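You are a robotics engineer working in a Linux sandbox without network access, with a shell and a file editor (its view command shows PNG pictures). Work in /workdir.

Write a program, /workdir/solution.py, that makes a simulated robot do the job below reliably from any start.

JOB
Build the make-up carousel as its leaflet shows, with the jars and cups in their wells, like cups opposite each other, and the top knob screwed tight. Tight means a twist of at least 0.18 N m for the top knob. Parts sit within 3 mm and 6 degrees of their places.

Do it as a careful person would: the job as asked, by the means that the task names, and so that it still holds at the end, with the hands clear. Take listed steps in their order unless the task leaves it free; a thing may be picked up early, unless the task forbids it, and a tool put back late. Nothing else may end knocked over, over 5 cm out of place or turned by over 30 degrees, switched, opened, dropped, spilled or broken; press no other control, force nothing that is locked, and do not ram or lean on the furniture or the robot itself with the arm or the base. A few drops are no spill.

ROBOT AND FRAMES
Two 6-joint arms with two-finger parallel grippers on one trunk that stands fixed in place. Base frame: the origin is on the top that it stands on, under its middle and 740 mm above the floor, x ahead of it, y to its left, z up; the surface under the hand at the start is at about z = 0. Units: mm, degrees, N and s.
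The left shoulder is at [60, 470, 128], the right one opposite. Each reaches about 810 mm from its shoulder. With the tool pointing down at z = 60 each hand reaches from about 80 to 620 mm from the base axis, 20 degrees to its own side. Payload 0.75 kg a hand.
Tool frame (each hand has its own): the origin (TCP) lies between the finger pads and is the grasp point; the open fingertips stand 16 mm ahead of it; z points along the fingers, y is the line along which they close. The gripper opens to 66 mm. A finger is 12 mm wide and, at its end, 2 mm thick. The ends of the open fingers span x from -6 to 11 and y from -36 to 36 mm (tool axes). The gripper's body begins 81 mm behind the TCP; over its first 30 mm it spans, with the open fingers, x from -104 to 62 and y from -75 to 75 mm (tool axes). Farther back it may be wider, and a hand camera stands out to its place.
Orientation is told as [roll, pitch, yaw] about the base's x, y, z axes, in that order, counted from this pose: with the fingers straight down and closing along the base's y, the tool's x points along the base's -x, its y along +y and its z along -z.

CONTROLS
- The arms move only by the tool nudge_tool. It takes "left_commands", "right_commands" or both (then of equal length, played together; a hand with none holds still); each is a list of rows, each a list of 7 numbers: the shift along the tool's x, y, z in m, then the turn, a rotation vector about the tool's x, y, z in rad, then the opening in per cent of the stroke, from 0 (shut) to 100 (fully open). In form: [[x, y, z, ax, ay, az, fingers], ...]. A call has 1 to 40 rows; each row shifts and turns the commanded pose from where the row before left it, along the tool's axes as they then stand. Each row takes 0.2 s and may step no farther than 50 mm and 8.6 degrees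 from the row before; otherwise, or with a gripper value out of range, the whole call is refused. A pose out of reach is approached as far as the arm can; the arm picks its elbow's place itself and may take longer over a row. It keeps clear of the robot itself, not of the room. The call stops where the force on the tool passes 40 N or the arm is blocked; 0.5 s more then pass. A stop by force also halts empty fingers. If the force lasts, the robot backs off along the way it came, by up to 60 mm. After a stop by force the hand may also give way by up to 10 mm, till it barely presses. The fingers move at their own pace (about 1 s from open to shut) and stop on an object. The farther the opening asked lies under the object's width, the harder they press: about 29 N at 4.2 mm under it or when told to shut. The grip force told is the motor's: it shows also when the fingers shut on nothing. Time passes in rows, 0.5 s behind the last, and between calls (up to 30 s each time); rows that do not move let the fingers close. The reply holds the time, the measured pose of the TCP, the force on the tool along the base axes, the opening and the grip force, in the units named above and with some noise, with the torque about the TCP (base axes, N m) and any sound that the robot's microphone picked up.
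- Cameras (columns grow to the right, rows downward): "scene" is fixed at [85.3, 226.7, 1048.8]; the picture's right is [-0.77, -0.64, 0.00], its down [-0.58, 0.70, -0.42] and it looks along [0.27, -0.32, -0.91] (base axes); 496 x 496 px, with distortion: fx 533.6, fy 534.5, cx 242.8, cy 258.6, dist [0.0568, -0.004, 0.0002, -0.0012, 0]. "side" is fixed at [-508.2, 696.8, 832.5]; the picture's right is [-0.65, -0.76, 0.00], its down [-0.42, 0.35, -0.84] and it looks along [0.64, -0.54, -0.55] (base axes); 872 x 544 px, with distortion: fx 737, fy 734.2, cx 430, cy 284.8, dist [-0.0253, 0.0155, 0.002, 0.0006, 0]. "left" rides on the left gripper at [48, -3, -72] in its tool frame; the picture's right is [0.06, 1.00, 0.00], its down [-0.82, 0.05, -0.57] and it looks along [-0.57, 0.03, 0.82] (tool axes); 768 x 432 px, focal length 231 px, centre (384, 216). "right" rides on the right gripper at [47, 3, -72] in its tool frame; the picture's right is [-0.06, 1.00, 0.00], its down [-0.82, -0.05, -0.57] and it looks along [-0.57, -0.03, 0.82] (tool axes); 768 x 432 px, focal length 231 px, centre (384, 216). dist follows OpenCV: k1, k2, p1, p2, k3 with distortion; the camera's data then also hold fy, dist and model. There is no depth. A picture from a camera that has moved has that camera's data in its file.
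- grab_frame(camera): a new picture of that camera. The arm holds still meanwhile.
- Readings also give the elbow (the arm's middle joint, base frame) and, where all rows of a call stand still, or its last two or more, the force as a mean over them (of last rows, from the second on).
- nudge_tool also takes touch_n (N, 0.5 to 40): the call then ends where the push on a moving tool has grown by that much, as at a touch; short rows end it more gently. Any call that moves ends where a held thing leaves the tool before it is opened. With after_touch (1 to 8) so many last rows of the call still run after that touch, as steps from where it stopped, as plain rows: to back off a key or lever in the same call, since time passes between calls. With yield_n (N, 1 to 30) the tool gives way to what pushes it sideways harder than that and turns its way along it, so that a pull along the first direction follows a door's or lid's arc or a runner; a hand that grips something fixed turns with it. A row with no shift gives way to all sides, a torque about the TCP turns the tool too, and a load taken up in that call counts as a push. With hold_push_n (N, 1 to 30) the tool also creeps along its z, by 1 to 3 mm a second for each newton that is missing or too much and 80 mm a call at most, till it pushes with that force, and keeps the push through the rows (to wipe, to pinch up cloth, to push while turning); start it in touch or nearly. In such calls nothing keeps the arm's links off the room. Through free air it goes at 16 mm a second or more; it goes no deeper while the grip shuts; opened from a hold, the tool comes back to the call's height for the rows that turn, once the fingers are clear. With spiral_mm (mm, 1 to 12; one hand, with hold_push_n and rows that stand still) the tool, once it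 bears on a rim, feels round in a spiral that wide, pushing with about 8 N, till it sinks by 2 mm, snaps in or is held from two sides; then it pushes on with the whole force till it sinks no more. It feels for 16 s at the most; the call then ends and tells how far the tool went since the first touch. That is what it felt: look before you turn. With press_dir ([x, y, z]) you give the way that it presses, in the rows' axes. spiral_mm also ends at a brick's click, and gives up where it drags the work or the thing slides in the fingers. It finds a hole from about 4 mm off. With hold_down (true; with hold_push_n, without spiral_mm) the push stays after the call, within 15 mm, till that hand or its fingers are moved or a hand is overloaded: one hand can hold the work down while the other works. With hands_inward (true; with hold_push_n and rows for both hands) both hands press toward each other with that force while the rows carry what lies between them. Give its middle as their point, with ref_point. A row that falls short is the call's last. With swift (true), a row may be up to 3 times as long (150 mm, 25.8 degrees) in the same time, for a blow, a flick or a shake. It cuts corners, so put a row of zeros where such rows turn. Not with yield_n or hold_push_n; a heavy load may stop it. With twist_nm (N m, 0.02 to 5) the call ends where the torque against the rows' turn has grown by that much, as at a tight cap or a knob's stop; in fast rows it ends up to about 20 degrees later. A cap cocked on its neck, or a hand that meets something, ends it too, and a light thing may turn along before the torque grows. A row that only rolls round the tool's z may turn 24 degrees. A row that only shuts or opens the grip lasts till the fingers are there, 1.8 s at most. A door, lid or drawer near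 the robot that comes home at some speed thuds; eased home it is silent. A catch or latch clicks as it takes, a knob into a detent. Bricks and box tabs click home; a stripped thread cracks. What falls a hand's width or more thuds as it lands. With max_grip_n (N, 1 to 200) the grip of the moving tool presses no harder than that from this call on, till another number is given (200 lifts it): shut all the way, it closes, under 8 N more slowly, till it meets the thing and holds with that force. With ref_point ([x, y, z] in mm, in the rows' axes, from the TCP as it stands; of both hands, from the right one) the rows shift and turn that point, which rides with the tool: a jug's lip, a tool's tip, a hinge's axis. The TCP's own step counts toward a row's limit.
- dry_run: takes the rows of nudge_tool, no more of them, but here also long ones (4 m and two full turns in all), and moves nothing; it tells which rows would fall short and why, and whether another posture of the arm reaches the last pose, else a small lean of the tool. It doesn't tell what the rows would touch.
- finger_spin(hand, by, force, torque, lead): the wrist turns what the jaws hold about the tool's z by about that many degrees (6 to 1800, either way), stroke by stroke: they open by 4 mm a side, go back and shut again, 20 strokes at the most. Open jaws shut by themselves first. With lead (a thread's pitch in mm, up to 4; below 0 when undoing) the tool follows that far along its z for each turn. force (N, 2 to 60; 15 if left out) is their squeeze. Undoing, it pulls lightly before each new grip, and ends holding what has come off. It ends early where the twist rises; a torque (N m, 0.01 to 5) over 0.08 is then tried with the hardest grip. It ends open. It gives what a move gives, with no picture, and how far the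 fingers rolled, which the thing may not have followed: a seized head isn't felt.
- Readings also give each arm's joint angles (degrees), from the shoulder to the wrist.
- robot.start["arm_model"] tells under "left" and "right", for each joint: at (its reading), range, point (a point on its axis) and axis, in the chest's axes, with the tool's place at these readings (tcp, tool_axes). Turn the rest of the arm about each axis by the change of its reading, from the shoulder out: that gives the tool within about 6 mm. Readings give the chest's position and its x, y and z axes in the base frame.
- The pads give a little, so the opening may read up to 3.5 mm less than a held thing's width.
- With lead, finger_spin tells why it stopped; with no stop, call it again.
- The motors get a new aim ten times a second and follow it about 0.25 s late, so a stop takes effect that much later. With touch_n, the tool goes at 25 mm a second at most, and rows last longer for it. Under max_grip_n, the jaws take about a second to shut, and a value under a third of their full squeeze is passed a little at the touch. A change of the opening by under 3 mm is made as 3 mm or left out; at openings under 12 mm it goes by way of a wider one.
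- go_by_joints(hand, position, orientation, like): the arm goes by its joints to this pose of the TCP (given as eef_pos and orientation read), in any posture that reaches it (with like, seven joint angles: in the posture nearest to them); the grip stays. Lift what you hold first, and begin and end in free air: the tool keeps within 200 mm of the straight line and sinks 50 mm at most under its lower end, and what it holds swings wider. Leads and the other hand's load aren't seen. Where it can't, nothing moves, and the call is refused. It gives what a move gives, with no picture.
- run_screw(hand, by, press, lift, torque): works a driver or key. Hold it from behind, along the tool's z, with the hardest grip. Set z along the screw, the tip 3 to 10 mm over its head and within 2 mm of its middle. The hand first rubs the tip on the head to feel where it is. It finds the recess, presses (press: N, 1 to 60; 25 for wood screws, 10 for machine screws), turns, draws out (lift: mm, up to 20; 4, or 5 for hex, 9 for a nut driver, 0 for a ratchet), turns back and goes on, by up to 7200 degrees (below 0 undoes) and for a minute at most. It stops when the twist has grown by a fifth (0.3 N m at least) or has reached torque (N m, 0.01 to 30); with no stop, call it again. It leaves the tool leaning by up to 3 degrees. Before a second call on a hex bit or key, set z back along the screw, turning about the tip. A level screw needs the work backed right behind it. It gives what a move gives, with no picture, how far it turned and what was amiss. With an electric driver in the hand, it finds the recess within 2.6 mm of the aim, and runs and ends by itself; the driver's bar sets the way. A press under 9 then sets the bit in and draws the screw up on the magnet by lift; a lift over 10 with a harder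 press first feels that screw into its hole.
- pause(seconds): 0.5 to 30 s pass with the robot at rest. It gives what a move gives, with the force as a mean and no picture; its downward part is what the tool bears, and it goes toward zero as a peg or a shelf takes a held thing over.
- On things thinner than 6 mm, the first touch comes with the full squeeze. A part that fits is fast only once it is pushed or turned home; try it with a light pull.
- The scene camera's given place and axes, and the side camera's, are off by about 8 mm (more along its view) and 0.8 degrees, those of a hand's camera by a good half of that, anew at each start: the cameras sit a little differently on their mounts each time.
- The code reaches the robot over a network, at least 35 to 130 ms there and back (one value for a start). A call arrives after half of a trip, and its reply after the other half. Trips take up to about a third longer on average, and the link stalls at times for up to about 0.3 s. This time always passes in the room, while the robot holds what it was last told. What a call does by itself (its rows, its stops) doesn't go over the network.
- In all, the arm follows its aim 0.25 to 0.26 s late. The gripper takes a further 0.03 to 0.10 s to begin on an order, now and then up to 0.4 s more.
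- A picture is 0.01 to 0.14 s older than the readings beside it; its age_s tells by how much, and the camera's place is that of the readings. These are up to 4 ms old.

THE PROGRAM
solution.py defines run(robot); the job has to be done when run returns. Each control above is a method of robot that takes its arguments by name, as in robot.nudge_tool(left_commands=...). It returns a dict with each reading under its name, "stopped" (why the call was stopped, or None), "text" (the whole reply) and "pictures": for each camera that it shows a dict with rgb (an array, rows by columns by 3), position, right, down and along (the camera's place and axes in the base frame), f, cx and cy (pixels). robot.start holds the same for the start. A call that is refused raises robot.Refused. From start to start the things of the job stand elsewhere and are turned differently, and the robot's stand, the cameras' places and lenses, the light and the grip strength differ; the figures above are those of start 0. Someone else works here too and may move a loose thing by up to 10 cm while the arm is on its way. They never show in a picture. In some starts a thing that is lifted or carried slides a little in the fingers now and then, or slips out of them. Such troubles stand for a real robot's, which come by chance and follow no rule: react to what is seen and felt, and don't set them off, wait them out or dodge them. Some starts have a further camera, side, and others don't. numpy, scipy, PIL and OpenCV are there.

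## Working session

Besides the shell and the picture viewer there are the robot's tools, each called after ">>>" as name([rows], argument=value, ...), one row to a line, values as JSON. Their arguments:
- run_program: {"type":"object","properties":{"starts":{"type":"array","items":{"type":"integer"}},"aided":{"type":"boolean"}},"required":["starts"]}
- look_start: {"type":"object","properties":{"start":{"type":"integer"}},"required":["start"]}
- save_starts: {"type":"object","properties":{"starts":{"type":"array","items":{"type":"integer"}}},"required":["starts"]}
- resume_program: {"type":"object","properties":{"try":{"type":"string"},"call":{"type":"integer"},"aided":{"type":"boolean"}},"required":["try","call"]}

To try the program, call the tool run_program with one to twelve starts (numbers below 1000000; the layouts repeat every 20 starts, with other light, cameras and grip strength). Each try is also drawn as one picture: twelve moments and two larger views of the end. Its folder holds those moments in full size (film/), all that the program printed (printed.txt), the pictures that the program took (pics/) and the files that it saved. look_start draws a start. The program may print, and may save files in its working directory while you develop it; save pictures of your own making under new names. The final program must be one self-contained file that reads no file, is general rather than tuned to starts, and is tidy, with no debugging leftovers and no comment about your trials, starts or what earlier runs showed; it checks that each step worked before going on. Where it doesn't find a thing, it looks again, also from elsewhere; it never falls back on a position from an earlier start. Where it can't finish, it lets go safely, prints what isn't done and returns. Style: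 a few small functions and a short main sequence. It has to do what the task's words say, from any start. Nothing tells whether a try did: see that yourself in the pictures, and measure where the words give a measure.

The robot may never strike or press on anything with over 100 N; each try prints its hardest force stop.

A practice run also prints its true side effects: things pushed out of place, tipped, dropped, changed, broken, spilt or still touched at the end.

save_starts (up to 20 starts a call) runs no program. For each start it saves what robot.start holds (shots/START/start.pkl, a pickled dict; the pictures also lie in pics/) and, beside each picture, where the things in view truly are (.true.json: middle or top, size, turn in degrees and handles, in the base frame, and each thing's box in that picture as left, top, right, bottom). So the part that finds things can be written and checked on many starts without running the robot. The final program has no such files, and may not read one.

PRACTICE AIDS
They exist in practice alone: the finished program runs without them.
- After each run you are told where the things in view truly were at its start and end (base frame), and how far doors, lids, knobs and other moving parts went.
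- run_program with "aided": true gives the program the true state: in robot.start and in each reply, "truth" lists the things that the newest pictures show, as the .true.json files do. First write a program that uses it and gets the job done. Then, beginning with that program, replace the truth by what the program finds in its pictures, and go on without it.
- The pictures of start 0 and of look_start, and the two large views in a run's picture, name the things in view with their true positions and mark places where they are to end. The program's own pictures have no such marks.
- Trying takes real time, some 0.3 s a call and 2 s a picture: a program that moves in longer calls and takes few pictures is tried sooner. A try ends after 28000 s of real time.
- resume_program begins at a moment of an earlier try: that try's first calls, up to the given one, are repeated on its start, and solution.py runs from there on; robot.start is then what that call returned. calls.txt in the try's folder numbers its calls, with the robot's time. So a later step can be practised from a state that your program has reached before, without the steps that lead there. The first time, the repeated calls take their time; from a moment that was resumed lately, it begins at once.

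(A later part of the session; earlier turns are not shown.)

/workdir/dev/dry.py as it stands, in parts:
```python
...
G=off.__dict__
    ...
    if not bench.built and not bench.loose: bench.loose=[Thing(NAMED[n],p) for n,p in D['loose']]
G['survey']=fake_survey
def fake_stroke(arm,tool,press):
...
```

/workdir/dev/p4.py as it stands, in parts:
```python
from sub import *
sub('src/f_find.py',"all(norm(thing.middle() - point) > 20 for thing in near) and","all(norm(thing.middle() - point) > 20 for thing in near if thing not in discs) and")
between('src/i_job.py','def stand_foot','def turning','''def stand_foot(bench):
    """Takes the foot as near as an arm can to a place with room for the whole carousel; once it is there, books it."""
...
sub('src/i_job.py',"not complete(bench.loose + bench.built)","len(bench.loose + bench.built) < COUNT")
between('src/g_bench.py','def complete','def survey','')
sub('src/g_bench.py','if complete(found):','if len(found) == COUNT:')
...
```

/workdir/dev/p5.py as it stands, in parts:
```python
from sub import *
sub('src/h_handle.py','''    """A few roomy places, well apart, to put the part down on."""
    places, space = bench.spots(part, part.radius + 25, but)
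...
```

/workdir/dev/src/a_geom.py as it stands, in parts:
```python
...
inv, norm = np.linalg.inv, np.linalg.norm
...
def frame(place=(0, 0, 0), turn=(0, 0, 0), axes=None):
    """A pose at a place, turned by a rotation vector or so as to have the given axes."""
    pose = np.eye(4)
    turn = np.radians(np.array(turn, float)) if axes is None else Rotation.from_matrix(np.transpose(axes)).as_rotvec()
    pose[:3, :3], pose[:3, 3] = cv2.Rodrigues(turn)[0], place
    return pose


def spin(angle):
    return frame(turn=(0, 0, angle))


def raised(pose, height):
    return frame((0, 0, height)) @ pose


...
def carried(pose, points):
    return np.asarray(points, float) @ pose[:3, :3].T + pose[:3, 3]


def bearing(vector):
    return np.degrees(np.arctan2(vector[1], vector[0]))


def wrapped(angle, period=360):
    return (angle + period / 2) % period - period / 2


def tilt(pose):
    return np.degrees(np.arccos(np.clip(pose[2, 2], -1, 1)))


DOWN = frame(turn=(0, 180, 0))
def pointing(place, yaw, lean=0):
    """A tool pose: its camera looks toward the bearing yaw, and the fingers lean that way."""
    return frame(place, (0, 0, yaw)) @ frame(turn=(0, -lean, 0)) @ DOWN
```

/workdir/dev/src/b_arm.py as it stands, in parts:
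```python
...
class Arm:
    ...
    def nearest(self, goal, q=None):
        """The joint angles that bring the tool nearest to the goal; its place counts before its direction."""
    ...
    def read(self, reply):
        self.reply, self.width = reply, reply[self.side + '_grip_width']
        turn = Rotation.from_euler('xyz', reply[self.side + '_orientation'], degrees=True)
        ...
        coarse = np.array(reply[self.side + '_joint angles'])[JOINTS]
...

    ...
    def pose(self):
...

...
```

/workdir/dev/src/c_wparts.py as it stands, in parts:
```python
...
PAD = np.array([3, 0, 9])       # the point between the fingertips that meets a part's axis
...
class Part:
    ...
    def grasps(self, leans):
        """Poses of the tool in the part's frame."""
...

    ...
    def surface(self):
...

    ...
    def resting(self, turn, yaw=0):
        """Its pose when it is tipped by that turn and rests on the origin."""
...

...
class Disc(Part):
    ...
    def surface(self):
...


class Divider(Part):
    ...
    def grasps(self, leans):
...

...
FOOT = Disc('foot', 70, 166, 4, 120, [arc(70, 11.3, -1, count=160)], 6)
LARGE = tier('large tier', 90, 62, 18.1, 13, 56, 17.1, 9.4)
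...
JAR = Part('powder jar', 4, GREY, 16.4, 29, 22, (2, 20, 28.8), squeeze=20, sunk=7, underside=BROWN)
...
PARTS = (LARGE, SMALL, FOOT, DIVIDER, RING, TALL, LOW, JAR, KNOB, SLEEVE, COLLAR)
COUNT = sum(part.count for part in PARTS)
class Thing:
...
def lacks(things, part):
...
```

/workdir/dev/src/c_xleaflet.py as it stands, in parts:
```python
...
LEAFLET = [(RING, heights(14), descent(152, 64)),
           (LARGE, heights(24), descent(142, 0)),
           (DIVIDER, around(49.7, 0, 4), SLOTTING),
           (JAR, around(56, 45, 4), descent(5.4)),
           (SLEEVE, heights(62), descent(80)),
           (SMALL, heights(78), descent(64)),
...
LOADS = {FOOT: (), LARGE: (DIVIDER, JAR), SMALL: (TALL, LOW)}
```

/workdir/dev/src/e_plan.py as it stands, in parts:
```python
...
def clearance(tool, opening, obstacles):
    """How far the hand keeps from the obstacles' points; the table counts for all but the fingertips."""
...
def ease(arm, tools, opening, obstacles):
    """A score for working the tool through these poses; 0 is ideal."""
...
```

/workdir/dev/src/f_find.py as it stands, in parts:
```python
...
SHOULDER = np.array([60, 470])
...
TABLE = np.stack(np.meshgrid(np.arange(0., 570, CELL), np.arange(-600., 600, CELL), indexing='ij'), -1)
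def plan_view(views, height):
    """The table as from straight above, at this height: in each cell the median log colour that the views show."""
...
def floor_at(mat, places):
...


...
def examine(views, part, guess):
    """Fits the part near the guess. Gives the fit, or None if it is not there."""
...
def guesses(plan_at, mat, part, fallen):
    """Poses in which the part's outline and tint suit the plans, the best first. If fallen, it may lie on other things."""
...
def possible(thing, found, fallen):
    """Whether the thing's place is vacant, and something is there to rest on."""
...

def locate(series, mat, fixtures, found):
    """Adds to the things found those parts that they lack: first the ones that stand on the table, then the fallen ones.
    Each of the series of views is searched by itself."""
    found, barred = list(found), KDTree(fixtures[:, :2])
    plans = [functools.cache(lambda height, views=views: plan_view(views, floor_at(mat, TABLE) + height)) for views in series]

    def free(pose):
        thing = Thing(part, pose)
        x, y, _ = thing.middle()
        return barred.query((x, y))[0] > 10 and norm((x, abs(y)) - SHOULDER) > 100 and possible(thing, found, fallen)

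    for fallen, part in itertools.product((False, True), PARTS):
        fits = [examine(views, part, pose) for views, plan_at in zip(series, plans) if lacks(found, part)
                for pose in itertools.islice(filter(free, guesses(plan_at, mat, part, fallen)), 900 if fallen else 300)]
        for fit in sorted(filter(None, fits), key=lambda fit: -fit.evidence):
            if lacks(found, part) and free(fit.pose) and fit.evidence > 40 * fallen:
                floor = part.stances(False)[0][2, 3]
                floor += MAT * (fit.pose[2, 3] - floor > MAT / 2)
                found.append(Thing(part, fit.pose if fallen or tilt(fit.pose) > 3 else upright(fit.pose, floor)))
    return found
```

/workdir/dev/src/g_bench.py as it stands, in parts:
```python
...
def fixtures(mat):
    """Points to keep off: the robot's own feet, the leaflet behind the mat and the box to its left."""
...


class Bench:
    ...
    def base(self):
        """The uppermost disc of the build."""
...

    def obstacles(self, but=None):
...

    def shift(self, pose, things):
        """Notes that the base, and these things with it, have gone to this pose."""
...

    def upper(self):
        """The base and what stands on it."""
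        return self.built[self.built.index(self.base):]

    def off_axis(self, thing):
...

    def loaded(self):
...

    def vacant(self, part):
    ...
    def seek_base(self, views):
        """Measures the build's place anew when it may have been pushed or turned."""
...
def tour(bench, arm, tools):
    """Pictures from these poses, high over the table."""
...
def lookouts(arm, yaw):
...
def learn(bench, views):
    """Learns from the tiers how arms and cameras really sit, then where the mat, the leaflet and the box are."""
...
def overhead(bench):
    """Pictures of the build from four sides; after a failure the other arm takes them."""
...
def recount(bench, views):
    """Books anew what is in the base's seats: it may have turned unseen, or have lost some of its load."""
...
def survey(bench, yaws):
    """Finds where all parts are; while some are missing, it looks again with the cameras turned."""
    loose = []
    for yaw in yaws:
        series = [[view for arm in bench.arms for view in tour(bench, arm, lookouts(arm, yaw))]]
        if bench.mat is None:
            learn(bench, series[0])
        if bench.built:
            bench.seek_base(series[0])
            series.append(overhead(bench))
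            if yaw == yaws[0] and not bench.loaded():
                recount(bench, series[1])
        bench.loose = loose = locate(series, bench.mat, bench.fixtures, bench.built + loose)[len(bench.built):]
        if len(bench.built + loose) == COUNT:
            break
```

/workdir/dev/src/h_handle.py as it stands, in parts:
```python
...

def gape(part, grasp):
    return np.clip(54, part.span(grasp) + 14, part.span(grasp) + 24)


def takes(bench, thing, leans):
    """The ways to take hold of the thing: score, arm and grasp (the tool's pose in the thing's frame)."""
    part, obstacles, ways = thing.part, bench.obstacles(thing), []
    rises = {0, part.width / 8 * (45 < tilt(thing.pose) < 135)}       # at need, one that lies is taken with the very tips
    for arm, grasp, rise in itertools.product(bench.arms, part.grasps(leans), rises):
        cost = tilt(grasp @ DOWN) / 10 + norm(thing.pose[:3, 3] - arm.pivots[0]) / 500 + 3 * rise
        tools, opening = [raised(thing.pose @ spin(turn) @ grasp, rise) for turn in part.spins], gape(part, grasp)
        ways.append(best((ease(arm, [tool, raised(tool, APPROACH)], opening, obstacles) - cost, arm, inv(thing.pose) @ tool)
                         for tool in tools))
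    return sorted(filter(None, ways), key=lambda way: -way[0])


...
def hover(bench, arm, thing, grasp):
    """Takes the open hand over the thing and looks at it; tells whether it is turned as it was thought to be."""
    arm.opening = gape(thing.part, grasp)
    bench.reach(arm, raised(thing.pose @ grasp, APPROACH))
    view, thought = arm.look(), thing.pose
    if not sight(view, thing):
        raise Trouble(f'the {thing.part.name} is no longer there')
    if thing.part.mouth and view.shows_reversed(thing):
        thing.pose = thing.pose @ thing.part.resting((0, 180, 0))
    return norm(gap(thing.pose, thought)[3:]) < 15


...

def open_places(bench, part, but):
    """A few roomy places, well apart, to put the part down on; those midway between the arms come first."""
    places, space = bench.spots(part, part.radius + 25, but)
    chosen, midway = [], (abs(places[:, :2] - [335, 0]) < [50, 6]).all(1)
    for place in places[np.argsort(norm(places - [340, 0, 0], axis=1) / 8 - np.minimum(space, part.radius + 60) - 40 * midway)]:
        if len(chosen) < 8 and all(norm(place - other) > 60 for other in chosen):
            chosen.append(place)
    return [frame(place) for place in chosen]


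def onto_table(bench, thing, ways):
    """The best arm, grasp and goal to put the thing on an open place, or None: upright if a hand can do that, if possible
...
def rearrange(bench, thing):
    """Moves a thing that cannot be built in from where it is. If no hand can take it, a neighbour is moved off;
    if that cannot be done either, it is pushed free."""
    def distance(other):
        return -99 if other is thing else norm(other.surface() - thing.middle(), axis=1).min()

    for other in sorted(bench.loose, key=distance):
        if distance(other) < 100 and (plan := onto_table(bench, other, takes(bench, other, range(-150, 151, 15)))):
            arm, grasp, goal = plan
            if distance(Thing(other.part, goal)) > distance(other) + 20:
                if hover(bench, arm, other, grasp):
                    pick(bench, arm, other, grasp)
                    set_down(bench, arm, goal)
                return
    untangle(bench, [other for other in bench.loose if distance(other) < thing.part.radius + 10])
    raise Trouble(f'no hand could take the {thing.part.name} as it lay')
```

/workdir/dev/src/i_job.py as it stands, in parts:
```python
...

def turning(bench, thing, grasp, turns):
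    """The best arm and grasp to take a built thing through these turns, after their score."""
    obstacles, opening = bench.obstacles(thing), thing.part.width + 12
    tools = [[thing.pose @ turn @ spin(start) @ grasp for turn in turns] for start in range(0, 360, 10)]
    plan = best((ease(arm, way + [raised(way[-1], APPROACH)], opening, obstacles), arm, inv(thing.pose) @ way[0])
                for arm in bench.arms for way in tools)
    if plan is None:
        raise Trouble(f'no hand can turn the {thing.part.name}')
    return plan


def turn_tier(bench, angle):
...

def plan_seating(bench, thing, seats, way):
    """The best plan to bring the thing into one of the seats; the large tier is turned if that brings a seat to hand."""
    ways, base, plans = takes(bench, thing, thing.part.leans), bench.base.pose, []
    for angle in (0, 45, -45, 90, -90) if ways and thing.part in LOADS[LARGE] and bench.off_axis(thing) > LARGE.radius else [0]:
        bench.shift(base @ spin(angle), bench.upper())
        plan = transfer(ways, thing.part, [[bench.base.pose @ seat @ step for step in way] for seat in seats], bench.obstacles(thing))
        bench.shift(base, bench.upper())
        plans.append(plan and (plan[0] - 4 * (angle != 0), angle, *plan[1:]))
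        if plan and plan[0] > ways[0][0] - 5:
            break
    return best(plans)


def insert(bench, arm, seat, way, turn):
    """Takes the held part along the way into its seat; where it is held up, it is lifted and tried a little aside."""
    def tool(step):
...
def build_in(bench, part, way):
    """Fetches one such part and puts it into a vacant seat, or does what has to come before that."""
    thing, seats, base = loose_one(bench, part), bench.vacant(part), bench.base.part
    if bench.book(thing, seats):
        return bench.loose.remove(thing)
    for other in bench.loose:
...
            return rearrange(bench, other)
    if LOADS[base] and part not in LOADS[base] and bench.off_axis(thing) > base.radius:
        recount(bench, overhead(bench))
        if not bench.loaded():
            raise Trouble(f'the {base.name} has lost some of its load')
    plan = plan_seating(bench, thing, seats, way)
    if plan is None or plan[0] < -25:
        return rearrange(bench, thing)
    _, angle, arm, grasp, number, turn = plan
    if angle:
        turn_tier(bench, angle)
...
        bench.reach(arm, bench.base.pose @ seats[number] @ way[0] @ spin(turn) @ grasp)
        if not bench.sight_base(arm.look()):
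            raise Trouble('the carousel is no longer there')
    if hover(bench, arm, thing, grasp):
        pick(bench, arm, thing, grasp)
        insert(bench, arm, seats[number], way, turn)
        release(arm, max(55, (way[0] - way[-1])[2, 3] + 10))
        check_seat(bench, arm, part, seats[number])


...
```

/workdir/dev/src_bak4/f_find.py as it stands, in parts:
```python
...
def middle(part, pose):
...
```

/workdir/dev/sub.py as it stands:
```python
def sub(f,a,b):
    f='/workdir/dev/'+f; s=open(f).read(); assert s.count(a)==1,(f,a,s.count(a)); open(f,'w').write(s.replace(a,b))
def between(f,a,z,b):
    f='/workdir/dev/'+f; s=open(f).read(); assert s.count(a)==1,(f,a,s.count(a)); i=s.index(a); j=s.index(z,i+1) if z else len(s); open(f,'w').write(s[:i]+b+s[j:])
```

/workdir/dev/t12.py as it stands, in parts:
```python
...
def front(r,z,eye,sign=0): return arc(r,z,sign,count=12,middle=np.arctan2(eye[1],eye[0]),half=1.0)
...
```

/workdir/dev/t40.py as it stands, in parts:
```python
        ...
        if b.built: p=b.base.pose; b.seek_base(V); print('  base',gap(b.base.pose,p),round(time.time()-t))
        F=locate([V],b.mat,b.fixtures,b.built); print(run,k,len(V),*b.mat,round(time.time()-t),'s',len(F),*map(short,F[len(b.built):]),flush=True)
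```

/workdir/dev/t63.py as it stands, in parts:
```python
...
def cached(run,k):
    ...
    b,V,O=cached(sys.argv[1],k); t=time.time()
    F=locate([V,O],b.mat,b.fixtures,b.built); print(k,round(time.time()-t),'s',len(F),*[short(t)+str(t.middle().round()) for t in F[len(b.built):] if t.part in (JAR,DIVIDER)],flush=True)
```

```bash
cd /workdir/dev; cat > /tmp/ed.py <<'E'
import sys; sys.path.insert(0,'/workdir/dev')
from sub import *
between('src/f_find.py','def locate(series, mat, fixtures, found):','        for fit in sorted(filter(None, fits)','''def locate(views, close, mat, fixtures, found):
    """Adds to the things found those parts that they lack: first the ones that stand on the table, then the fallen ones.
    The close views show the build, with which the things found begin, and what has fallen onto it."""
    found, barred = list(found), KDTree(fixtures[:, :2])

    @functools.cache
    def plan_at(closely, height):
        return plan_view(close if closely else views, floor_at(mat, TABLE) + height)

    def free(pose):
        thing = Thing(part, pose)
        x, y, _ = thing.middle()
        return barred.query((x, y))[0] > 10 and norm((x, abs(y)) - SHOULDER) > 100 and possible(thing, found, fallen)

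    def search(closely, most):
        poses = (pose for pose in guesses(functools.partial(plan_at, closely), mat, part, fallen)
                 if (not closely or norm((pose - found[0].pose)[:2, 3]) < 110) and free(pose))
        return [examine(close if closely else views, part, pose) for pose in itertools.islice(poses, most)]

    for fallen, part in itertools.product((False, True), PARTS):
        if not lacks(found, part):
            continue
        fits = search(False, 900 if fallen else 300) + (search(True, 700) if fallen and close else [])
''')
between('src/g_bench.py',"        series = [[view for arm","        if len(bench.built + loose) == COUNT:",'''        views, close = [view for arm in bench.arms for view in tour(bench, arm, lookouts(arm, yaw))], []
        if bench.mat is None:
            learn(bench, views)
        if bench.built:
            bench.seek_base(views)
            close = overhead(bench)
            if yaw == yaws[0] and not bench.loaded():
                recount(bench, close)
        bench.loose = loose = locate(views, close, bench.mat, bench.fixtures, bench.built + loose)[len(bench.built):]
''')
sub('t63.py','locate([V,O],','locate(V,O,'); sub('t40.py','locate([V],','locate(V,[],')
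E
python3 /tmp/ed.py; cat > t66.py <<'E'
from t63 import *
for k in (1,5):
    b,V,O=cached('048_start145',k); t=time.time()
    p={1:((149.5,-60.3,46.5),74,-36),5:((152.8,-49,45.6),77,22)}[k]
    T=Thing(JAR,frame(p[0])@spin(p[2])@frame(turn=(0,p[1],0))@frame((0,0,-14.5))); b.loose=[x for x in b.loose if x.part is not JAR]+[T]
    W=takes(b,T,range(-150,151,15)); print(len(W),round(time.time()-t))
    for s,a,g in W[:6]: tool=T.pose@g; print('  %.1f'%s,a.side,(tool@frame(PAD))[:3,3],tool[:3,2]*10,tool[:3,1]*10)
    P=onto_table(b,T,W); print(round(time.time()-t))
    if P: tool=T.pose@P[1]; print(' plan',P[0].side,(tool@frame(PAD))[:3,3],tool[:3,2]*10,tool[:3,1]*10,P[2][:3,3],tilt(P[2]))
    print(plan_seating(b,T,b.vacant(JAR),LEAFLET[3][2]))
E
(python3 t63.py 048_start145 2 4 > /tmp/a.txt 2>&1 &); python3 t66.py;  python3 t63.py 048_start145 1; sleep 60; cat /tmp/a.txt
```

```text
0 0
21
None
4 0
  -46.6 right [161.4 -45.5  51.8] [-1.7  2.9 -9.4] [-4.2  8.4  3.3]
  -47.6 right [161.4 -45.5  51.8] [-1.7  2.9 -9.4] [ 4.2 -8.4 -3.3]
  -49.2 right [161.4 -45.5  51.8] [ 0.7  4.  -9.2] [-4.2  8.4  3.3]
  -49.9 right [161.4 -45.5  51.8] [ 0.7  4.  -9.2] [ 4.2 -8.4 -3.3]
20
 plan right [161.4 -45.5  51.8] [-1.7  2.9 -9.4] [-4.2  8.4  3.3] [388.3 -88.3  24.1] 90.0
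None
1 100 s 18
2 194 s 19 jar(137,-52,42/74)[148. -61.  46.]
```

```bash
cd /workdir/dev; cat /tmp/a.txt; cat > t67.py <<'E'
from t63 import *
for k in (1,5):
    b,V,O=cached('048_start145',k)
    p={1:((149.5,-60.3,46.5),74,-36),5:((152.8,-49,45.6),77,22)}[k]
    T=Thing(JAR,frame(p[0])@spin(p[2])@frame(turn=(0,p[1],0))@frame((0,0,-14.5))); b.loose=[x for x in b.loose if x.part is not JAR]+[T]; print('axis',b.base.pose[:3,3])
    for name,G0 in (('side',JAR.grasps(range(-150,151,15))),('ends',[frame((0,0,14.5),(90,0,0))@pointing((0,0,0),0,0)@frame(-PAD)])):
      for op in (54,42):
        R=[]
        for g in G0:
            for turn in range(0,360,10):
                for rise in (0,4):
                    tool=raised(T.pose@spin(turn)@g,rise)
                    if tilt(tool@DOWN)<62 and abs(tool[2,1])<.72:
                        c=[(min(clearance(tool,op-4*(name=='ends'),t.surface()),clearance(raised(tool,45),op,t.surface())),t.part.name) for t in b.built]; R.append((min(c),rise,tool))
        R.sort(key=lambda r:-r[0][0])
        for c,rise,tool in R[:3]: print(name,op,'%.1f'%c[0],c[1],rise,tool[:3,2]*10,tool[:3,1]*10,[round(ease(a,[tool,raised(tool,45)],op-4*(name=='ends'),b.obstacles(T)),1) for a in b.arms])
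E
python3 t67.py
```

```text
2 194 s 19 jar(137,-52,42/74)[148. -61.  46.]
axis [152.3   4.   24. ]
side 54 0.3 large tier 0 [ 1.1  1.3 -9.9] [5.4 8.2 1.7] [-inf, -inf]
side 54 0.0 divider 0 [-1.1  2.7 -9.6] [5.4 8.2 1.7] [-inf, -inf]
side 54 0.0 divider 0 [-1.1  2.7 -9.6] [-5.4 -8.2 -1.7] [-inf, -inf]
side 42 3.2 divider 4 [  0.1  -0.1 -10. ] [5.9 8.1 0. ] [np.float64(-9.4), np.float64(-9.8)]
side 42 0.9 divider 4 [-2.   1.4 -9.7] [5.9 8.1 0. ] [-inf, -inf]
side 42 0.9 divider 4 [-2.   1.4 -9.7] [-5.9 -8.1  0. ] [-inf, -inf]
ends 54 -2.0 divider 4 [ 5.5  4.  -7.4] [ 7.8 -5.7  2.8] [-inf, -inf]
ends 54 -2.0 divider 4 [ 4.9  2.6 -8.3] [ 7.8 -5.7  2.8] [-inf, -inf]
ends 54 -2.0 divider 4 [ 5.9  5.2 -6.2] [ 7.8 -5.7  2.8] [-inf, -inf]
ends 42 1.9 divider 4 [ 5.5  4.  -7.4] [ 7.8 -5.7  2.8] [-inf, np.float64(-39.4)]
ends 42 1.9 divider 4 [ 4.9  2.6 -8.3] [ 7.8 -5.7  2.8] [-inf, np.float64(-30.0)]
ends 42 1.9 divider 4 [ 5.9  5.2 -6.2] [ 7.8 -5.7  2.8] [-inf, np.float64(-50.2)]
axis [152.2   4.7  24. ]
side 54 2.1 large tier 4 [-1.7  2.9 -9.4] [-4.2  8.4  3.3] [-inf, np.float64(-26.3)]
side 54 2.1 large tier 4 [ 0.7  4.  -9.2] [ 4.2 -8.4 -3.3] [-inf, np.float64(-28.1)]
side 54 2.1 large tier 4 [ 0.7  4.  -9.2] [-4.2  8.4  3.3] [-inf, np.float64(-27.4)]
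side 42 5.3 large tier 4 [ 0.7  4.  -9.2] [ 4.2 -8.4 -3.3] [-inf, np.float64(-16.1)]
side 42 4.2 large tier 4 [-4.6  2.8 -8.4] [-4.3  7.6  4.9] [-inf, np.float64(-20.8)]
side 42 4.2 large tier 4 [-4.6  2.8 -8.4] [ 4.3 -7.6 -4.9] [-inf, -inf]
ends 54 2.6 divider 4 [ 0.7  4.  -9.2] [9.  3.7 2.2] [-inf, np.float64(-21.0)]
ends 54 2.1 large tier 0 [ 0.7  4.  -9.2] [9.  3.7 2.2] [-inf, np.float64(-25.1)]
ends 54 2.1 large tier 4 [-0.1  5.4 -8.4] [9.  3.7 2.2] [-inf, np.float64(-29.7)]
ends 42 7.0 large tier 4 [-0.1  5.4 -8.4] [9.  3.7 2.2] [-inf, np.float64(-16.5)]
ends 42 5.9 divider 0 [ 0.7  4.  -9.2] [9.  3.7 2.2] [-inf, np.float64(-13.0)]
ends 42 5.8 divider 0 [ 1.4  2.4 -9.6] [9.  3.7 2.2] [np.float64(-18.8), np.float64(-11.4)]
```

```bash
cd /workdir/dev; cat > /tmp/ed.py <<'E'
import sys; sys.path.insert(0,'/workdir/dev')
from sub import *
between('src/h_handle.py','def gape(part, grasp):','def takes(','''def cramped(thing):
    """Whether the thing has fallen onto the build; there it is taken with the fingers barely open, at need with their very tips."""
    return tilt(thing.pose) > 30 and thing.middle()[2] > 32


def gape(thing, grasp):
    span = thing.part.span(grasp)
    return span + 9 if cramped(thing) else np.clip(54, span + 14, span + 24)


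''')
sub('src/h_handle.py','''    rises = {0, part.width / 8 * (45 < tilt(thing.pose) < 135)}       # at need, one that lies is taken with the very tips
    for arm, grasp, rise in itertools.product(bench.arms, part.grasps(leans), rises):''','''    for arm, grasp, rise in itertools.product(bench.arms, part.grasps(leans), {0, part.width / 8 * cramped(thing)}):''')
sub('src/h_handle.py','for turn in part.spins], gape(part, grasp)','for turn in part.spins], gape(thing, grasp)')
sub('src/h_handle.py','gape(thing.part, grasp)','gape(thing, grasp)')
E
python3 /tmp/ed.py; grep -n "gape(" src/*.py; python3 t66.py; cat /tmp/a.txt
cat > t68.py <<'E'
"""how often a part that lies on the loaded tier can be taken"""
from t63 import *
b,V,O=cached('048_start145',1); rng=np.random.default_rng(1); B=b.base.pose; built=list(b.built); ok=n=0
loose=[x for x in b.loose if x.part is not JAR]
while n<int(sys.argv[1]):
    b.built=list(built); b.shift(B@spin(rng.uniform(0,360)),b.upper()); seat=b.vacant(JAR)[0]
    p=b.base.pose@seat@frame((*rng.uniform(-22,22,2),0))@JAR.resting((0,rng.uniform(72,105),0),rng.uniform(0,360)); T=Thing(JAR,raised(p,2))
    S=T.surface(); d=distance_matrix(S,np.vstack([t.surface() for t in b.built if t.part is not FOOT])).min()
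    loc=carried(inv(b.base.pose@seat@frame((-56,0,0))),S)
    if d<2 or norm(loc[:,:2],axis=1).max()>87 or (loc[:,0]-abs(loc[:,1])).min()<5: continue
    n+=1; b.loose=loose+[T]; W=takes(b,T,range(-150,151,15)); ok+=bool(W)
    print(T.middle(),round(tilt(p)),round(wrapped(bearing(p[:,2])-bearing(T.middle()-B[:3,3]))),len(W),W and round(W[0][0]),flush=True)
print(ok,n)
E
python3 t68.py 30
```

```text
src/h_handle.py:13:def gape(thing, grasp):
src/h_handle.py:23:        tools, opening = [raised(thing.pose @ spin(turn) @ grasp, rise) for turn in part.spins], gape(thing, grasp)
src/h_handle.py:56:    arm.opening = gape(thing, grasp)
2 0
  -29.9 left [156.9 -65.7  53.2] [  0.1  -0.1 -10. ] [ 5.9  8.1 -0. ]
  -30.0 right [156.9 -65.7  53.2] [  0.1  -0.1 -10. ] [ 5.9  8.1 -0. ]
18
 plan left [156.9 -65.7  53.2] [  0.1  -0.1 -10. ] [ 5.9  8.1 -0. ] [378.   98.5  24.1] 90.0
None
15 1
  -28.1 right [161.4 -45.5  47.7] [ 0.7  4.  -9.2] [-4.2  8.4  3.3]
  -28.8 right [161.4 -45.5  47.7] [ 0.7  4.  -9.2] [ 4.2 -8.4 -3.3]
  -30.5 right [161.4 -45.5  47.7] [-3.9  1.6 -9.1] [-4.2  8.4  3.3]
  -31.8 right [161.4 -45.5  47.7] [-1.7  2.9 -9.4] [-4.2  8.4  3.3]
  -33.0 right [161.4 -45.5  47.7] [-1.7  2.9 -9.4] [ 4.2 -8.4 -3.3]
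  -35.6 right [161.4 -45.5  47.7] [-3.9  1.6 -9.1] [ 4.2 -8.4 -3.3]
12
 plan right [161.4 -45.5  47.7] [-3.9  1.6 -9.1] [-4.2  8.4  3.3] [378. -78.   8.] 0.0
None
2 194 s 19 jar(137,-52,42/74)[148. -61.  46.]
[95.1 14.7 48. ] 98 117 0 []
[106.2   8.2  49.2] 104 -13 0 []
[98.4 27.1 48.9] 77 -1 0 []
[146.   42.9  47.9] 98 -147 2 -69
[133.2 -26.3  46.8] 87 20 1 -69
[142.3  60.7  49. ] 77 -76 19 -28
[194.7  15.3  48.1] 99 -21 24 -11
[205.6 -18.5  47.1] 86 -165 0 []
[109.4  21.4  48.6] 79 -76 4 -25
[116.5  26.2  49.7] 72 101 1 -62
[101.   24.9  46.8] 93 -85 0 []
[209.6  19.9  49.3] 105 101 1 -51
[183.4 -36.   47. ] 94 168 17 -30
[202.3  42.2  47.9] 98 -94 4 -35
[ 91.7 -13.1  47.2] 95 163 0 []
[162.6 -52.   49. ] 76 -165 9 -18
[107.5 -14.3  46.2] 89 40 0 []
[128.5 -42.7  48.3] 100 55 12 -29
[111.6  16.3  48.4] 80 -51 0 []
[102.3  -0.9  47.4] 85 130 0 []
[100.2  21.5  48.7] 102 20 0 []
[91.2 -6.8 47.8] 97 15 0 []
[173.5  49.7  49.1] 76 81 11 -37
[124.5  48.7  46.6] 92 -64 6 -42
[94.7 24.6 47.9] 98 99 0 []
[203.4 -22.8  49. ] 104 -14 19 -17
[ 93.4 -24.3  48.9] 103 -5 0 []
[135.1  35.2  47.2] 95 61 0 []
[182.  -38.1  48.5] 101 159 14 -34
[142.8 -45.8  49.4] 74 47 0 []
15 30
```

```bash
cd /workdir/dev; cat > /tmp/ed.py <<'E'
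import sys; sys.path.insert(0,'/workdir/dev')
from sub import *
sub('src/g_bench.py','''        """The base and what stands on it."""
        return self.built[self.built.index(self.base):]
''','''        """The base, its load and whatever has fallen onto it."""
        base = self.base
        offsets = {thing: thing.middle() - base.pose[:3, 3] for thing in self.loose}
        fallen = [thing for thing, offset in offsets.items() if norm(offset[:2]) < base.part.radius and offset[2] > 0]
        return self.built[self.built.index(base):] + fallen
''')
sub('src/h_handle.py','''    """Moves a thing that cannot be built in from where it is. If no hand can take it, a neighbour is moved off;
    if that cannot be done either, it is pushed free."""
    def distance(other):
        return -99 if other is thing else norm(other.surface() - thing.middle(), axis=1).min()

''','''    """Moves a thing that cannot be built in from where it is; one that lies on the large tier is first turned to the front.
    If no hand can take it, a neighbour is moved off; if that cannot be done either, it is pushed free."""
    def distance(other):
        return -99 if other is thing else norm(other.surface() - thing.middle(), axis=1).min()

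    angle = bearing(thing.middle() - bench.base.pose[:3, 3])
    if bench.base.part is LARGE and thing in bench.upper() and thing.part in LOADS[LARGE] and abs(angle) > 75:
        return turn_tier(bench, -np.clip(angle, -130, 130))
''')
# turning belongs to the handling
s=open('src/i_job.py').read(); a=s.index('def turning('); z=s.index('def plan_seating('); T=s[a:z]; open('src/i_job.py','w').write(s[:a]+s[z:])
sub('src/h_handle.py','def open_places(',T+'def open_places(')
sub('src/i_job.py',"and bench.off_axis(thing) > LARGE.radius else [0]","and thing not in bench.upper() else [0]")
sub('src/i_job.py',"part not in LOADS[base] and bench.off_axis(thing) > base.radius:","part not in LOADS[base] and thing not in bench.upper():")
sub('dry.py',"G['survey']=fake_survey","G['survey']=fake_survey; G['recount']=lambda *a:None")
E
python3 /tmp/ed.py; grep -n "^def turn" src/*.py; (python3 dry.py turn 6 > /tmp/a.txt 2>&1 &) ; cat > t69.py <<'E'
from t63 import *
b,V,O=cached('048_start145',1)
for a in (130,-130,100,-80):
    s,arm,g=turning(b,b.base,raised(*LARGE.grasps([0]),4),[spin(0),spin(a/2),spin(a)]); print(a,s,arm.side,arm.nearest(b.base.pose@g),arm.nearest(b.base.pose@spin(a)@g))
E
python3 t69.py; python3 dry.py turn 5; sleep 5; cat /tmp/a.txt
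```

```text
src/h_handle.py:121:def turning(bench, thing, grasp, turns):
src/h_handle.py:132:def turn_tier(bench, angle):
130 -1.674838671614666 left [78.7 27.2 77.5 -1.6 75.6 -1.6] [ 78.4  26.2  79.1  -1.5  74.9 128.1]
-130 -1.674838671614666 left [78.7 27.2 77.5 -1.6 75.6 -1.6] [  79.    26.2   79.1   -1.6   74.9 -131.4]
100 -1.6748386716146126 left [78.7 27.2 77.5 -1.6 75.6 -1.6] [78.3 26.5 78.6 -1.5 75.1 98. ]
-80 -1.6748386716146215 left [78.7 27.2 77.5 -1.6 75.6 -1.6] [ 79.1  26.7  78.3  -1.6  75.2 -81.3]
== layout 5
 turn -45
 turn -90
 turn -90
 turn -45
 turn -90
The carousel is built and its knob is tight.
SUMMARY t 1048.4000000000838 cpu 72 steps 20
dry 77 s {}
== layout 6
 turn -45
 turn -90
 turn -90
The carousel is built and its knob is tight.
SUMMARY t 1097.1000000000931 cpu 71 steps 20
962#527 rearrange top knob [274.1 -46.2 8.0] 0.00

dry 79 s {}
```

```bash
cd /workdir/dev; cp -r src src_bak12; cat mk.sh; wc -l src/*.py; cat src/i_job.py
```

```text
#!/bin/bash
# mk.sh [experiment.py]: solution = sources + debugging aids + experiment
cd /workdir/dev; cat src/*.py dbg.py $1 > ../solution.py; python3 -m py_compile ../solution.py; rm -rf ../__pycache__
   72 src/a_geom.py
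  204 src/b_arm.py
  123 src/c_view.py
  187 src/c_wparts.py
   36 src/c_xleaflet.py
   41 src/d_cal.py
   86 src/e_plan.py
  153 src/f_find.py
  214 src/g_bench.py
  222 src/h_handle.py
  243 src/i_job.py
 1581 total


# ---------------------------------------------------------------- the steps of the leaflet

SITE = (160, 3)         # where both arms reach all round the carousel
SNUG, TIGHT = 1.2, 2.2  # degrees by which the wrist trails its command at twists of 0.12 and 0.3 N m


def loose_one(bench, part):
    """The nearest such part; after failures, one of the others."""
    things = sorted((thing for thing in bench.loose if thing.part is part), key=lambda thing: norm(thing.pose[:2, 3] - SITE))
    if not things:
        raise Trouble(f'no {part.name} is to be seen')
    return things[bench.failures // 2 % len(things)]


def haul(foot, places, arm, grasp):
    """The foot's pose on the first of the places to which the arm can bring it."""
    q = arm.solve(foot.pose @ grasp)
    least = q[1] if arm.torques(q, FOOT.weight)[1] > STRENGTH else BACKMOST
    swing = bearing(foot.pose[:3, 0]) - bearing(foot.pose[:3, 3] - arm.pivots[0])
    for place, turn in itertools.product(places, (0, 40, -40, 80, -80)):
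        goal = frame(place, (0, 0, swing + turn + bearing(place - arm.pivots[0])))
        if (posture := arm.solve(goal @ grasp)) is not None and posture[1] >= least:
            return goal
    return foot.pose


def stand_foot(bench):
    """Takes the foot as near as an arm can to a place with room for the whole carousel; once it is there, books it."""
    bench.loose, bench.built = bench.loose + bench.built[:1], []
    foot = loose_one(bench, FOOT)
    bench.site = min(bench.spots(FOOT, LARGE.radius + 5, foot)[0], key=lambda place: norm(place[:2] - SITE))
    if norm(bench.site - foot.pose[:3, 3]) < 15:
        bench.built.append(Thing(FOOT, upright(foot.pose, bench.site[2])))
        return bench.loose.remove(foot)
    places = sorted(bench.spots(FOOT, FOOT.radius + 10, foot)[0], key=lambda place: norm(place - bench.site))[:150]
    plans = [(score, arm, grasp, haul(foot, places, arm, grasp)) for score, arm, grasp in takes(bench, foot, (0, 12, 24))]
    plan = best((score - norm(goal[:3, 3] - bench.site) / 4, arm, grasp, goal) for score, arm, grasp, goal in plans)
    if plan is None:
        raise Trouble('no hand can get at the foot')
    _, arm, grasp, goal = plan
    hover(bench, arm, foot, grasp)
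    pick(bench, arm, foot, grasp)
    set_down(bench, arm, goal)


def plan_seating(bench, thing, seats, way):
    """The best plan to bring the thing into one of the seats; the large tier is turned if that brings a seat to hand."""
    ways, base, plans = takes(bench, thing, thing.part.leans), bench.base.pose, []
    for angle in (0, 45, -45, 90, -90) if ways and thing.part in LOADS[LARGE] and thing not in bench.upper() else [0]:
        bench.shift(base @ spin(angle), bench.upper())
        plan = transfer(ways, thing.part, [[bench.base.pose @ seat @ step for step in way] for seat in seats], bench.obstacles(thing))
        bench.shift(base, bench.upper())
        plans.append(plan and (plan[0] - 4 * (angle != 0), angle, *plan[1:]))
        if plan and plan[0] > ways[0][0] - 5:
            break
    return best(plans)


def insert(bench, arm, seat, way, turn):
    """Takes the held part along the way into its seat; where it is held up, it is lifted and tried a little aside."""
    def tool(step):
        return bench.base.pose @ seat @ step @ spin(turn) @ inv(arm.held)

    def lower(steps):
        for step in steps:
            arm.move(tool(step), 3 if norm(gap(tool(step), arm.pose)[:3]) < 25 else 7)
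            if gap(arm.pose, tool(step))[2] > 7:
                break
        return gap(arm.pose, tool(steps[-1]))[2] < PRESS + min(way[0][2, 3] / 3.4, 9)

    bench.reach(arm, tool(frame((6 * (arm.part is DIVIDER), 0, 7)) @ way[0]))       # a divider comes down well off the hub
    for aside in (0, 0), (0, 0), (1.5, 0), (-1.5, 0), (0, 1.5), (0, -1.5):
        if not bench.sight_base(sight_held(arm)) and not isinstance(arm.part, Disc):
            raise Trouble('the carousel is no longer there')
        steps = [frame((*aside, 0)) @ step for step in way]
        arm.settle(tool(steps[0]), .5)
        if lower(steps[1:]):
            return
        arm.move(raised(tool(steps[0]), 7), 6)
    raise Trouble(f'the {arm.part.name} does not go into its place')


def check_seat(bench, arm, part, seat):
    """Looks from several sides whether the part is in its seat, and books it as built in or as loose."""
    views, spread = [arm.look()], [2, 2, 1.5, 3, 3, 4]
    if not isinstance(part, Disc):
        bench.sight_base(views[0])
    goal = bench.base.pose @ seat
    for turn in 35, -70:
        arm.move(raised(nudged(arm.pose, turn * YAW), max(0, 170 - arm.pose[2, 3])))
        views.append(arm.look())
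        fit = best_fit(views, part, goal, spread)
        if fit.support > SURE and bench.book(fit, [seat]):
            return
    perches = [goal @ frame((0, 0, up), (0, pitch, 0)) for up in range(0, 21, 5) for pitch in range(-30, 31, 10)]
    fit = likeliest([best_fit(views, part, perch, spread) for perch in perches], goal)
    if fit.support < .5:
        raise Trouble(f'the {part.name} is not in its place')
    bench.loose.append(Thing(part, fit.pose))


def build_in(bench, part, way):
    """Fetches one such part and puts it into a vacant seat, or does what has to come before that."""
    thing, seats, base = loose_one(bench, part), bench.vacant(part), bench.base.part
    if bench.book(thing, seats):
        return bench.loose.remove(thing)
    for other in bench.loose:
        if other is not thing and bench.off_axis(other) < max(base.radius - 10, part.radius + 2):
            return rearrange(bench, other)
    if LOADS[base] and part not in LOADS[base] and thing not in bench.upper():
        recount(bench, overhead(bench))
        if not bench.loaded():
            raise Trouble(f'the {base.name} has lost some of its load')
    plan = plan_seating(bench, thing, seats, way)
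    if plan is None or plan[0] < -25:
        return rearrange(bench, thing)
    _, angle, arm, grasp, number, turn = plan
    if angle:
        turn_tier(bench, angle)
    if isinstance(part, Disc) and bench.off_axis(thing) > 30:
        bench.reach(arm, bench.base.pose @ seats[number] @ way[0] @ spin(turn) @ grasp)
        if not bench.sight_base(arm.look()):
            raise Trouble('the carousel is no longer there')
    if hover(bench, arm, thing, grasp):
        pick(bench, arm, thing, grasp)
        insert(bench, arm, seats[number], way, turn)
        release(arm, max(55, (way[0] - way[-1])[2, 3] + 10))
        check_seat(bench, arm, part, seats[number])


def advance(bench, count):
    """Works on till the build has that many parts. A foot that has been pushed aside is brought back while it is light."""
    for _ in range(14):
        if len(bench.built) >= count:
            return
        if not bench.built or len(bench.built) < 3 and norm(bench.built[0].pose[:3, 3] - bench.site) > 25:
            stand_foot(bench)
        else:
            build_in(bench, *next((part, way) for part, _, way in LEAFLET if lacks(bench.built, part)))
    raise Trouble('the build does not get on')


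def stroke(arm, tool, press):
    """Grips the knob, turns it clockwise while bearing down so that the foot stays, and lets go.
    Gives the most by which the wrist trailed, a measure of the twist."""
    arm.settle(tool, 1)
    arm.synchronise(arm.aim)
    arm.grip(0)
    if not arm.grips(KNOB.width):
        raise Trouble('the fingers did not get the top knob')
    q, width, arm.press = arm.q, arm.width, press
    roll = np.eye(6)[5] * -np.sign(arm.chain(q)[1][5, 5])
    command, turned, end, most = arm.slack(q)[0], 0, 165, 0
    while turned < end and most < TIGHT and arm.width > width - 1.4:        # weak fingers skid off a tight knob
        angles = turned + (np.array([5, 10, 15]) if most < .8 else np.array([4]))
        arm.play([command + roll * angle for angle in (*angles, angles[-1], angles[-1])])
        turned = angles[-1]
        most = max(most, turned + (command - arm.q) @ roll)
        if most > SNUG:
            end = min(end, turned + 60)
    arm.press = 0
    arm.play([arm.slack(np.where(roll, arm.q, q))[0]] * 3)
    arm.grip(KNOB.width + 10)
    return most


def sight_knob(bench, arm):
    """Measures the knob's pose anew; the carousel, which each stroke drags a little, goes with it."""
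    *others, knob = bench.built
    before = knob.pose
    if not sight(arm.look(), knob):
        raise Trouble('the top knob is not on the post')
    bench.shift(frame((*(knob.pose - before)[:2, 3], 0)) @ bench.base.pose, others)
    return knob.pose


def tighten(bench):
    """Screws the knob down stroke by stroke, till it sits on the collar and bears the twist."""
    knob, hard = bench.built[-1], []
    _, arm, grasp = turning(bench, knob, pointing((0, 0, 20), 0), STROKE)
    arm.opening = KNOB.width + 10
    bench.reach(arm, raised(knob.pose @ grasp, APPROACH))
    bench.sight_base(arm.look())
    for _ in range(24):
        lag = stroke(arm, sight_knob(bench, arm) @ grasp, 7 + 2 * len(hard))
        if lag > SNUG:
            hard.append(lag)
            arm.move(raised(arm.pose, APPROACH), 15)
        if lag >= TIGHT or len(hard) > 2:
            break
    if max(hard, default=0) < .8 * TIGHT or (sight_knob(bench, arm) - bench.base.pose)[2, 3] > 53.5:
        raise Trouble('the top knob is not tight')


# ---------------------------------------------------------------- the job

def let_go(bench):
    """Puts down whatever is held, and takes both hands clear."""
    for arm in bench.arms:
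        arm.press = 0
        arm.synchronise()
        if arm.part and arm.grips():
            plan = onto_table(bench, Thing(arm.part, arm.source), [(0, arm, inv(arm.held))])
            set_down(bench, arm, plan[2] if plan else arm.source)
        if arm.opening == 0:
            arm.grip(arm.width + 12)
            arm.hold(None)
    for arm in sorted(bench.arms, key=lambda arm: abs(arm.pose[1, 3])):
        bench.park(arm)


def persist(bench, step, *details):
    """Does a step; when it fails, clears the hands, looks the table over and tries it another way."""
    for bench.failures in range(8):
        try:
            if bench.failures or len(bench.loose + bench.built) < COUNT:
                let_go(bench)
                survey(bench, np.roll([0, 45, -45], bench.failures // 2))
            step(bench, *details)
            for arm in bench.arms:
                arm.shunned.clear()
            return
        except (Trouble, ValueError) as trouble:        # the latter: a search or a fit with nothing to go on
            print(f'Trouble: {trouble}.')
            for arm in bench.arms:
                arm.shunned.append(arm.pose)
    raise Trouble


def run(robot):
    bench = Bench(robot)
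    try:
        for count in range(COUNT):
            persist(bench, advance, count + 1)
        persist(bench, tighten)
        print('The carousel is built and its knob is tight.')
    except Trouble:
        print('Not done:', *(f'{part.name},' for part in PARTS if lacks(bench.built, part)), 'tightening the knob.')
    for _ in range(3):
        with contextlib.suppress(Trouble):
            return let_go(bench)
```

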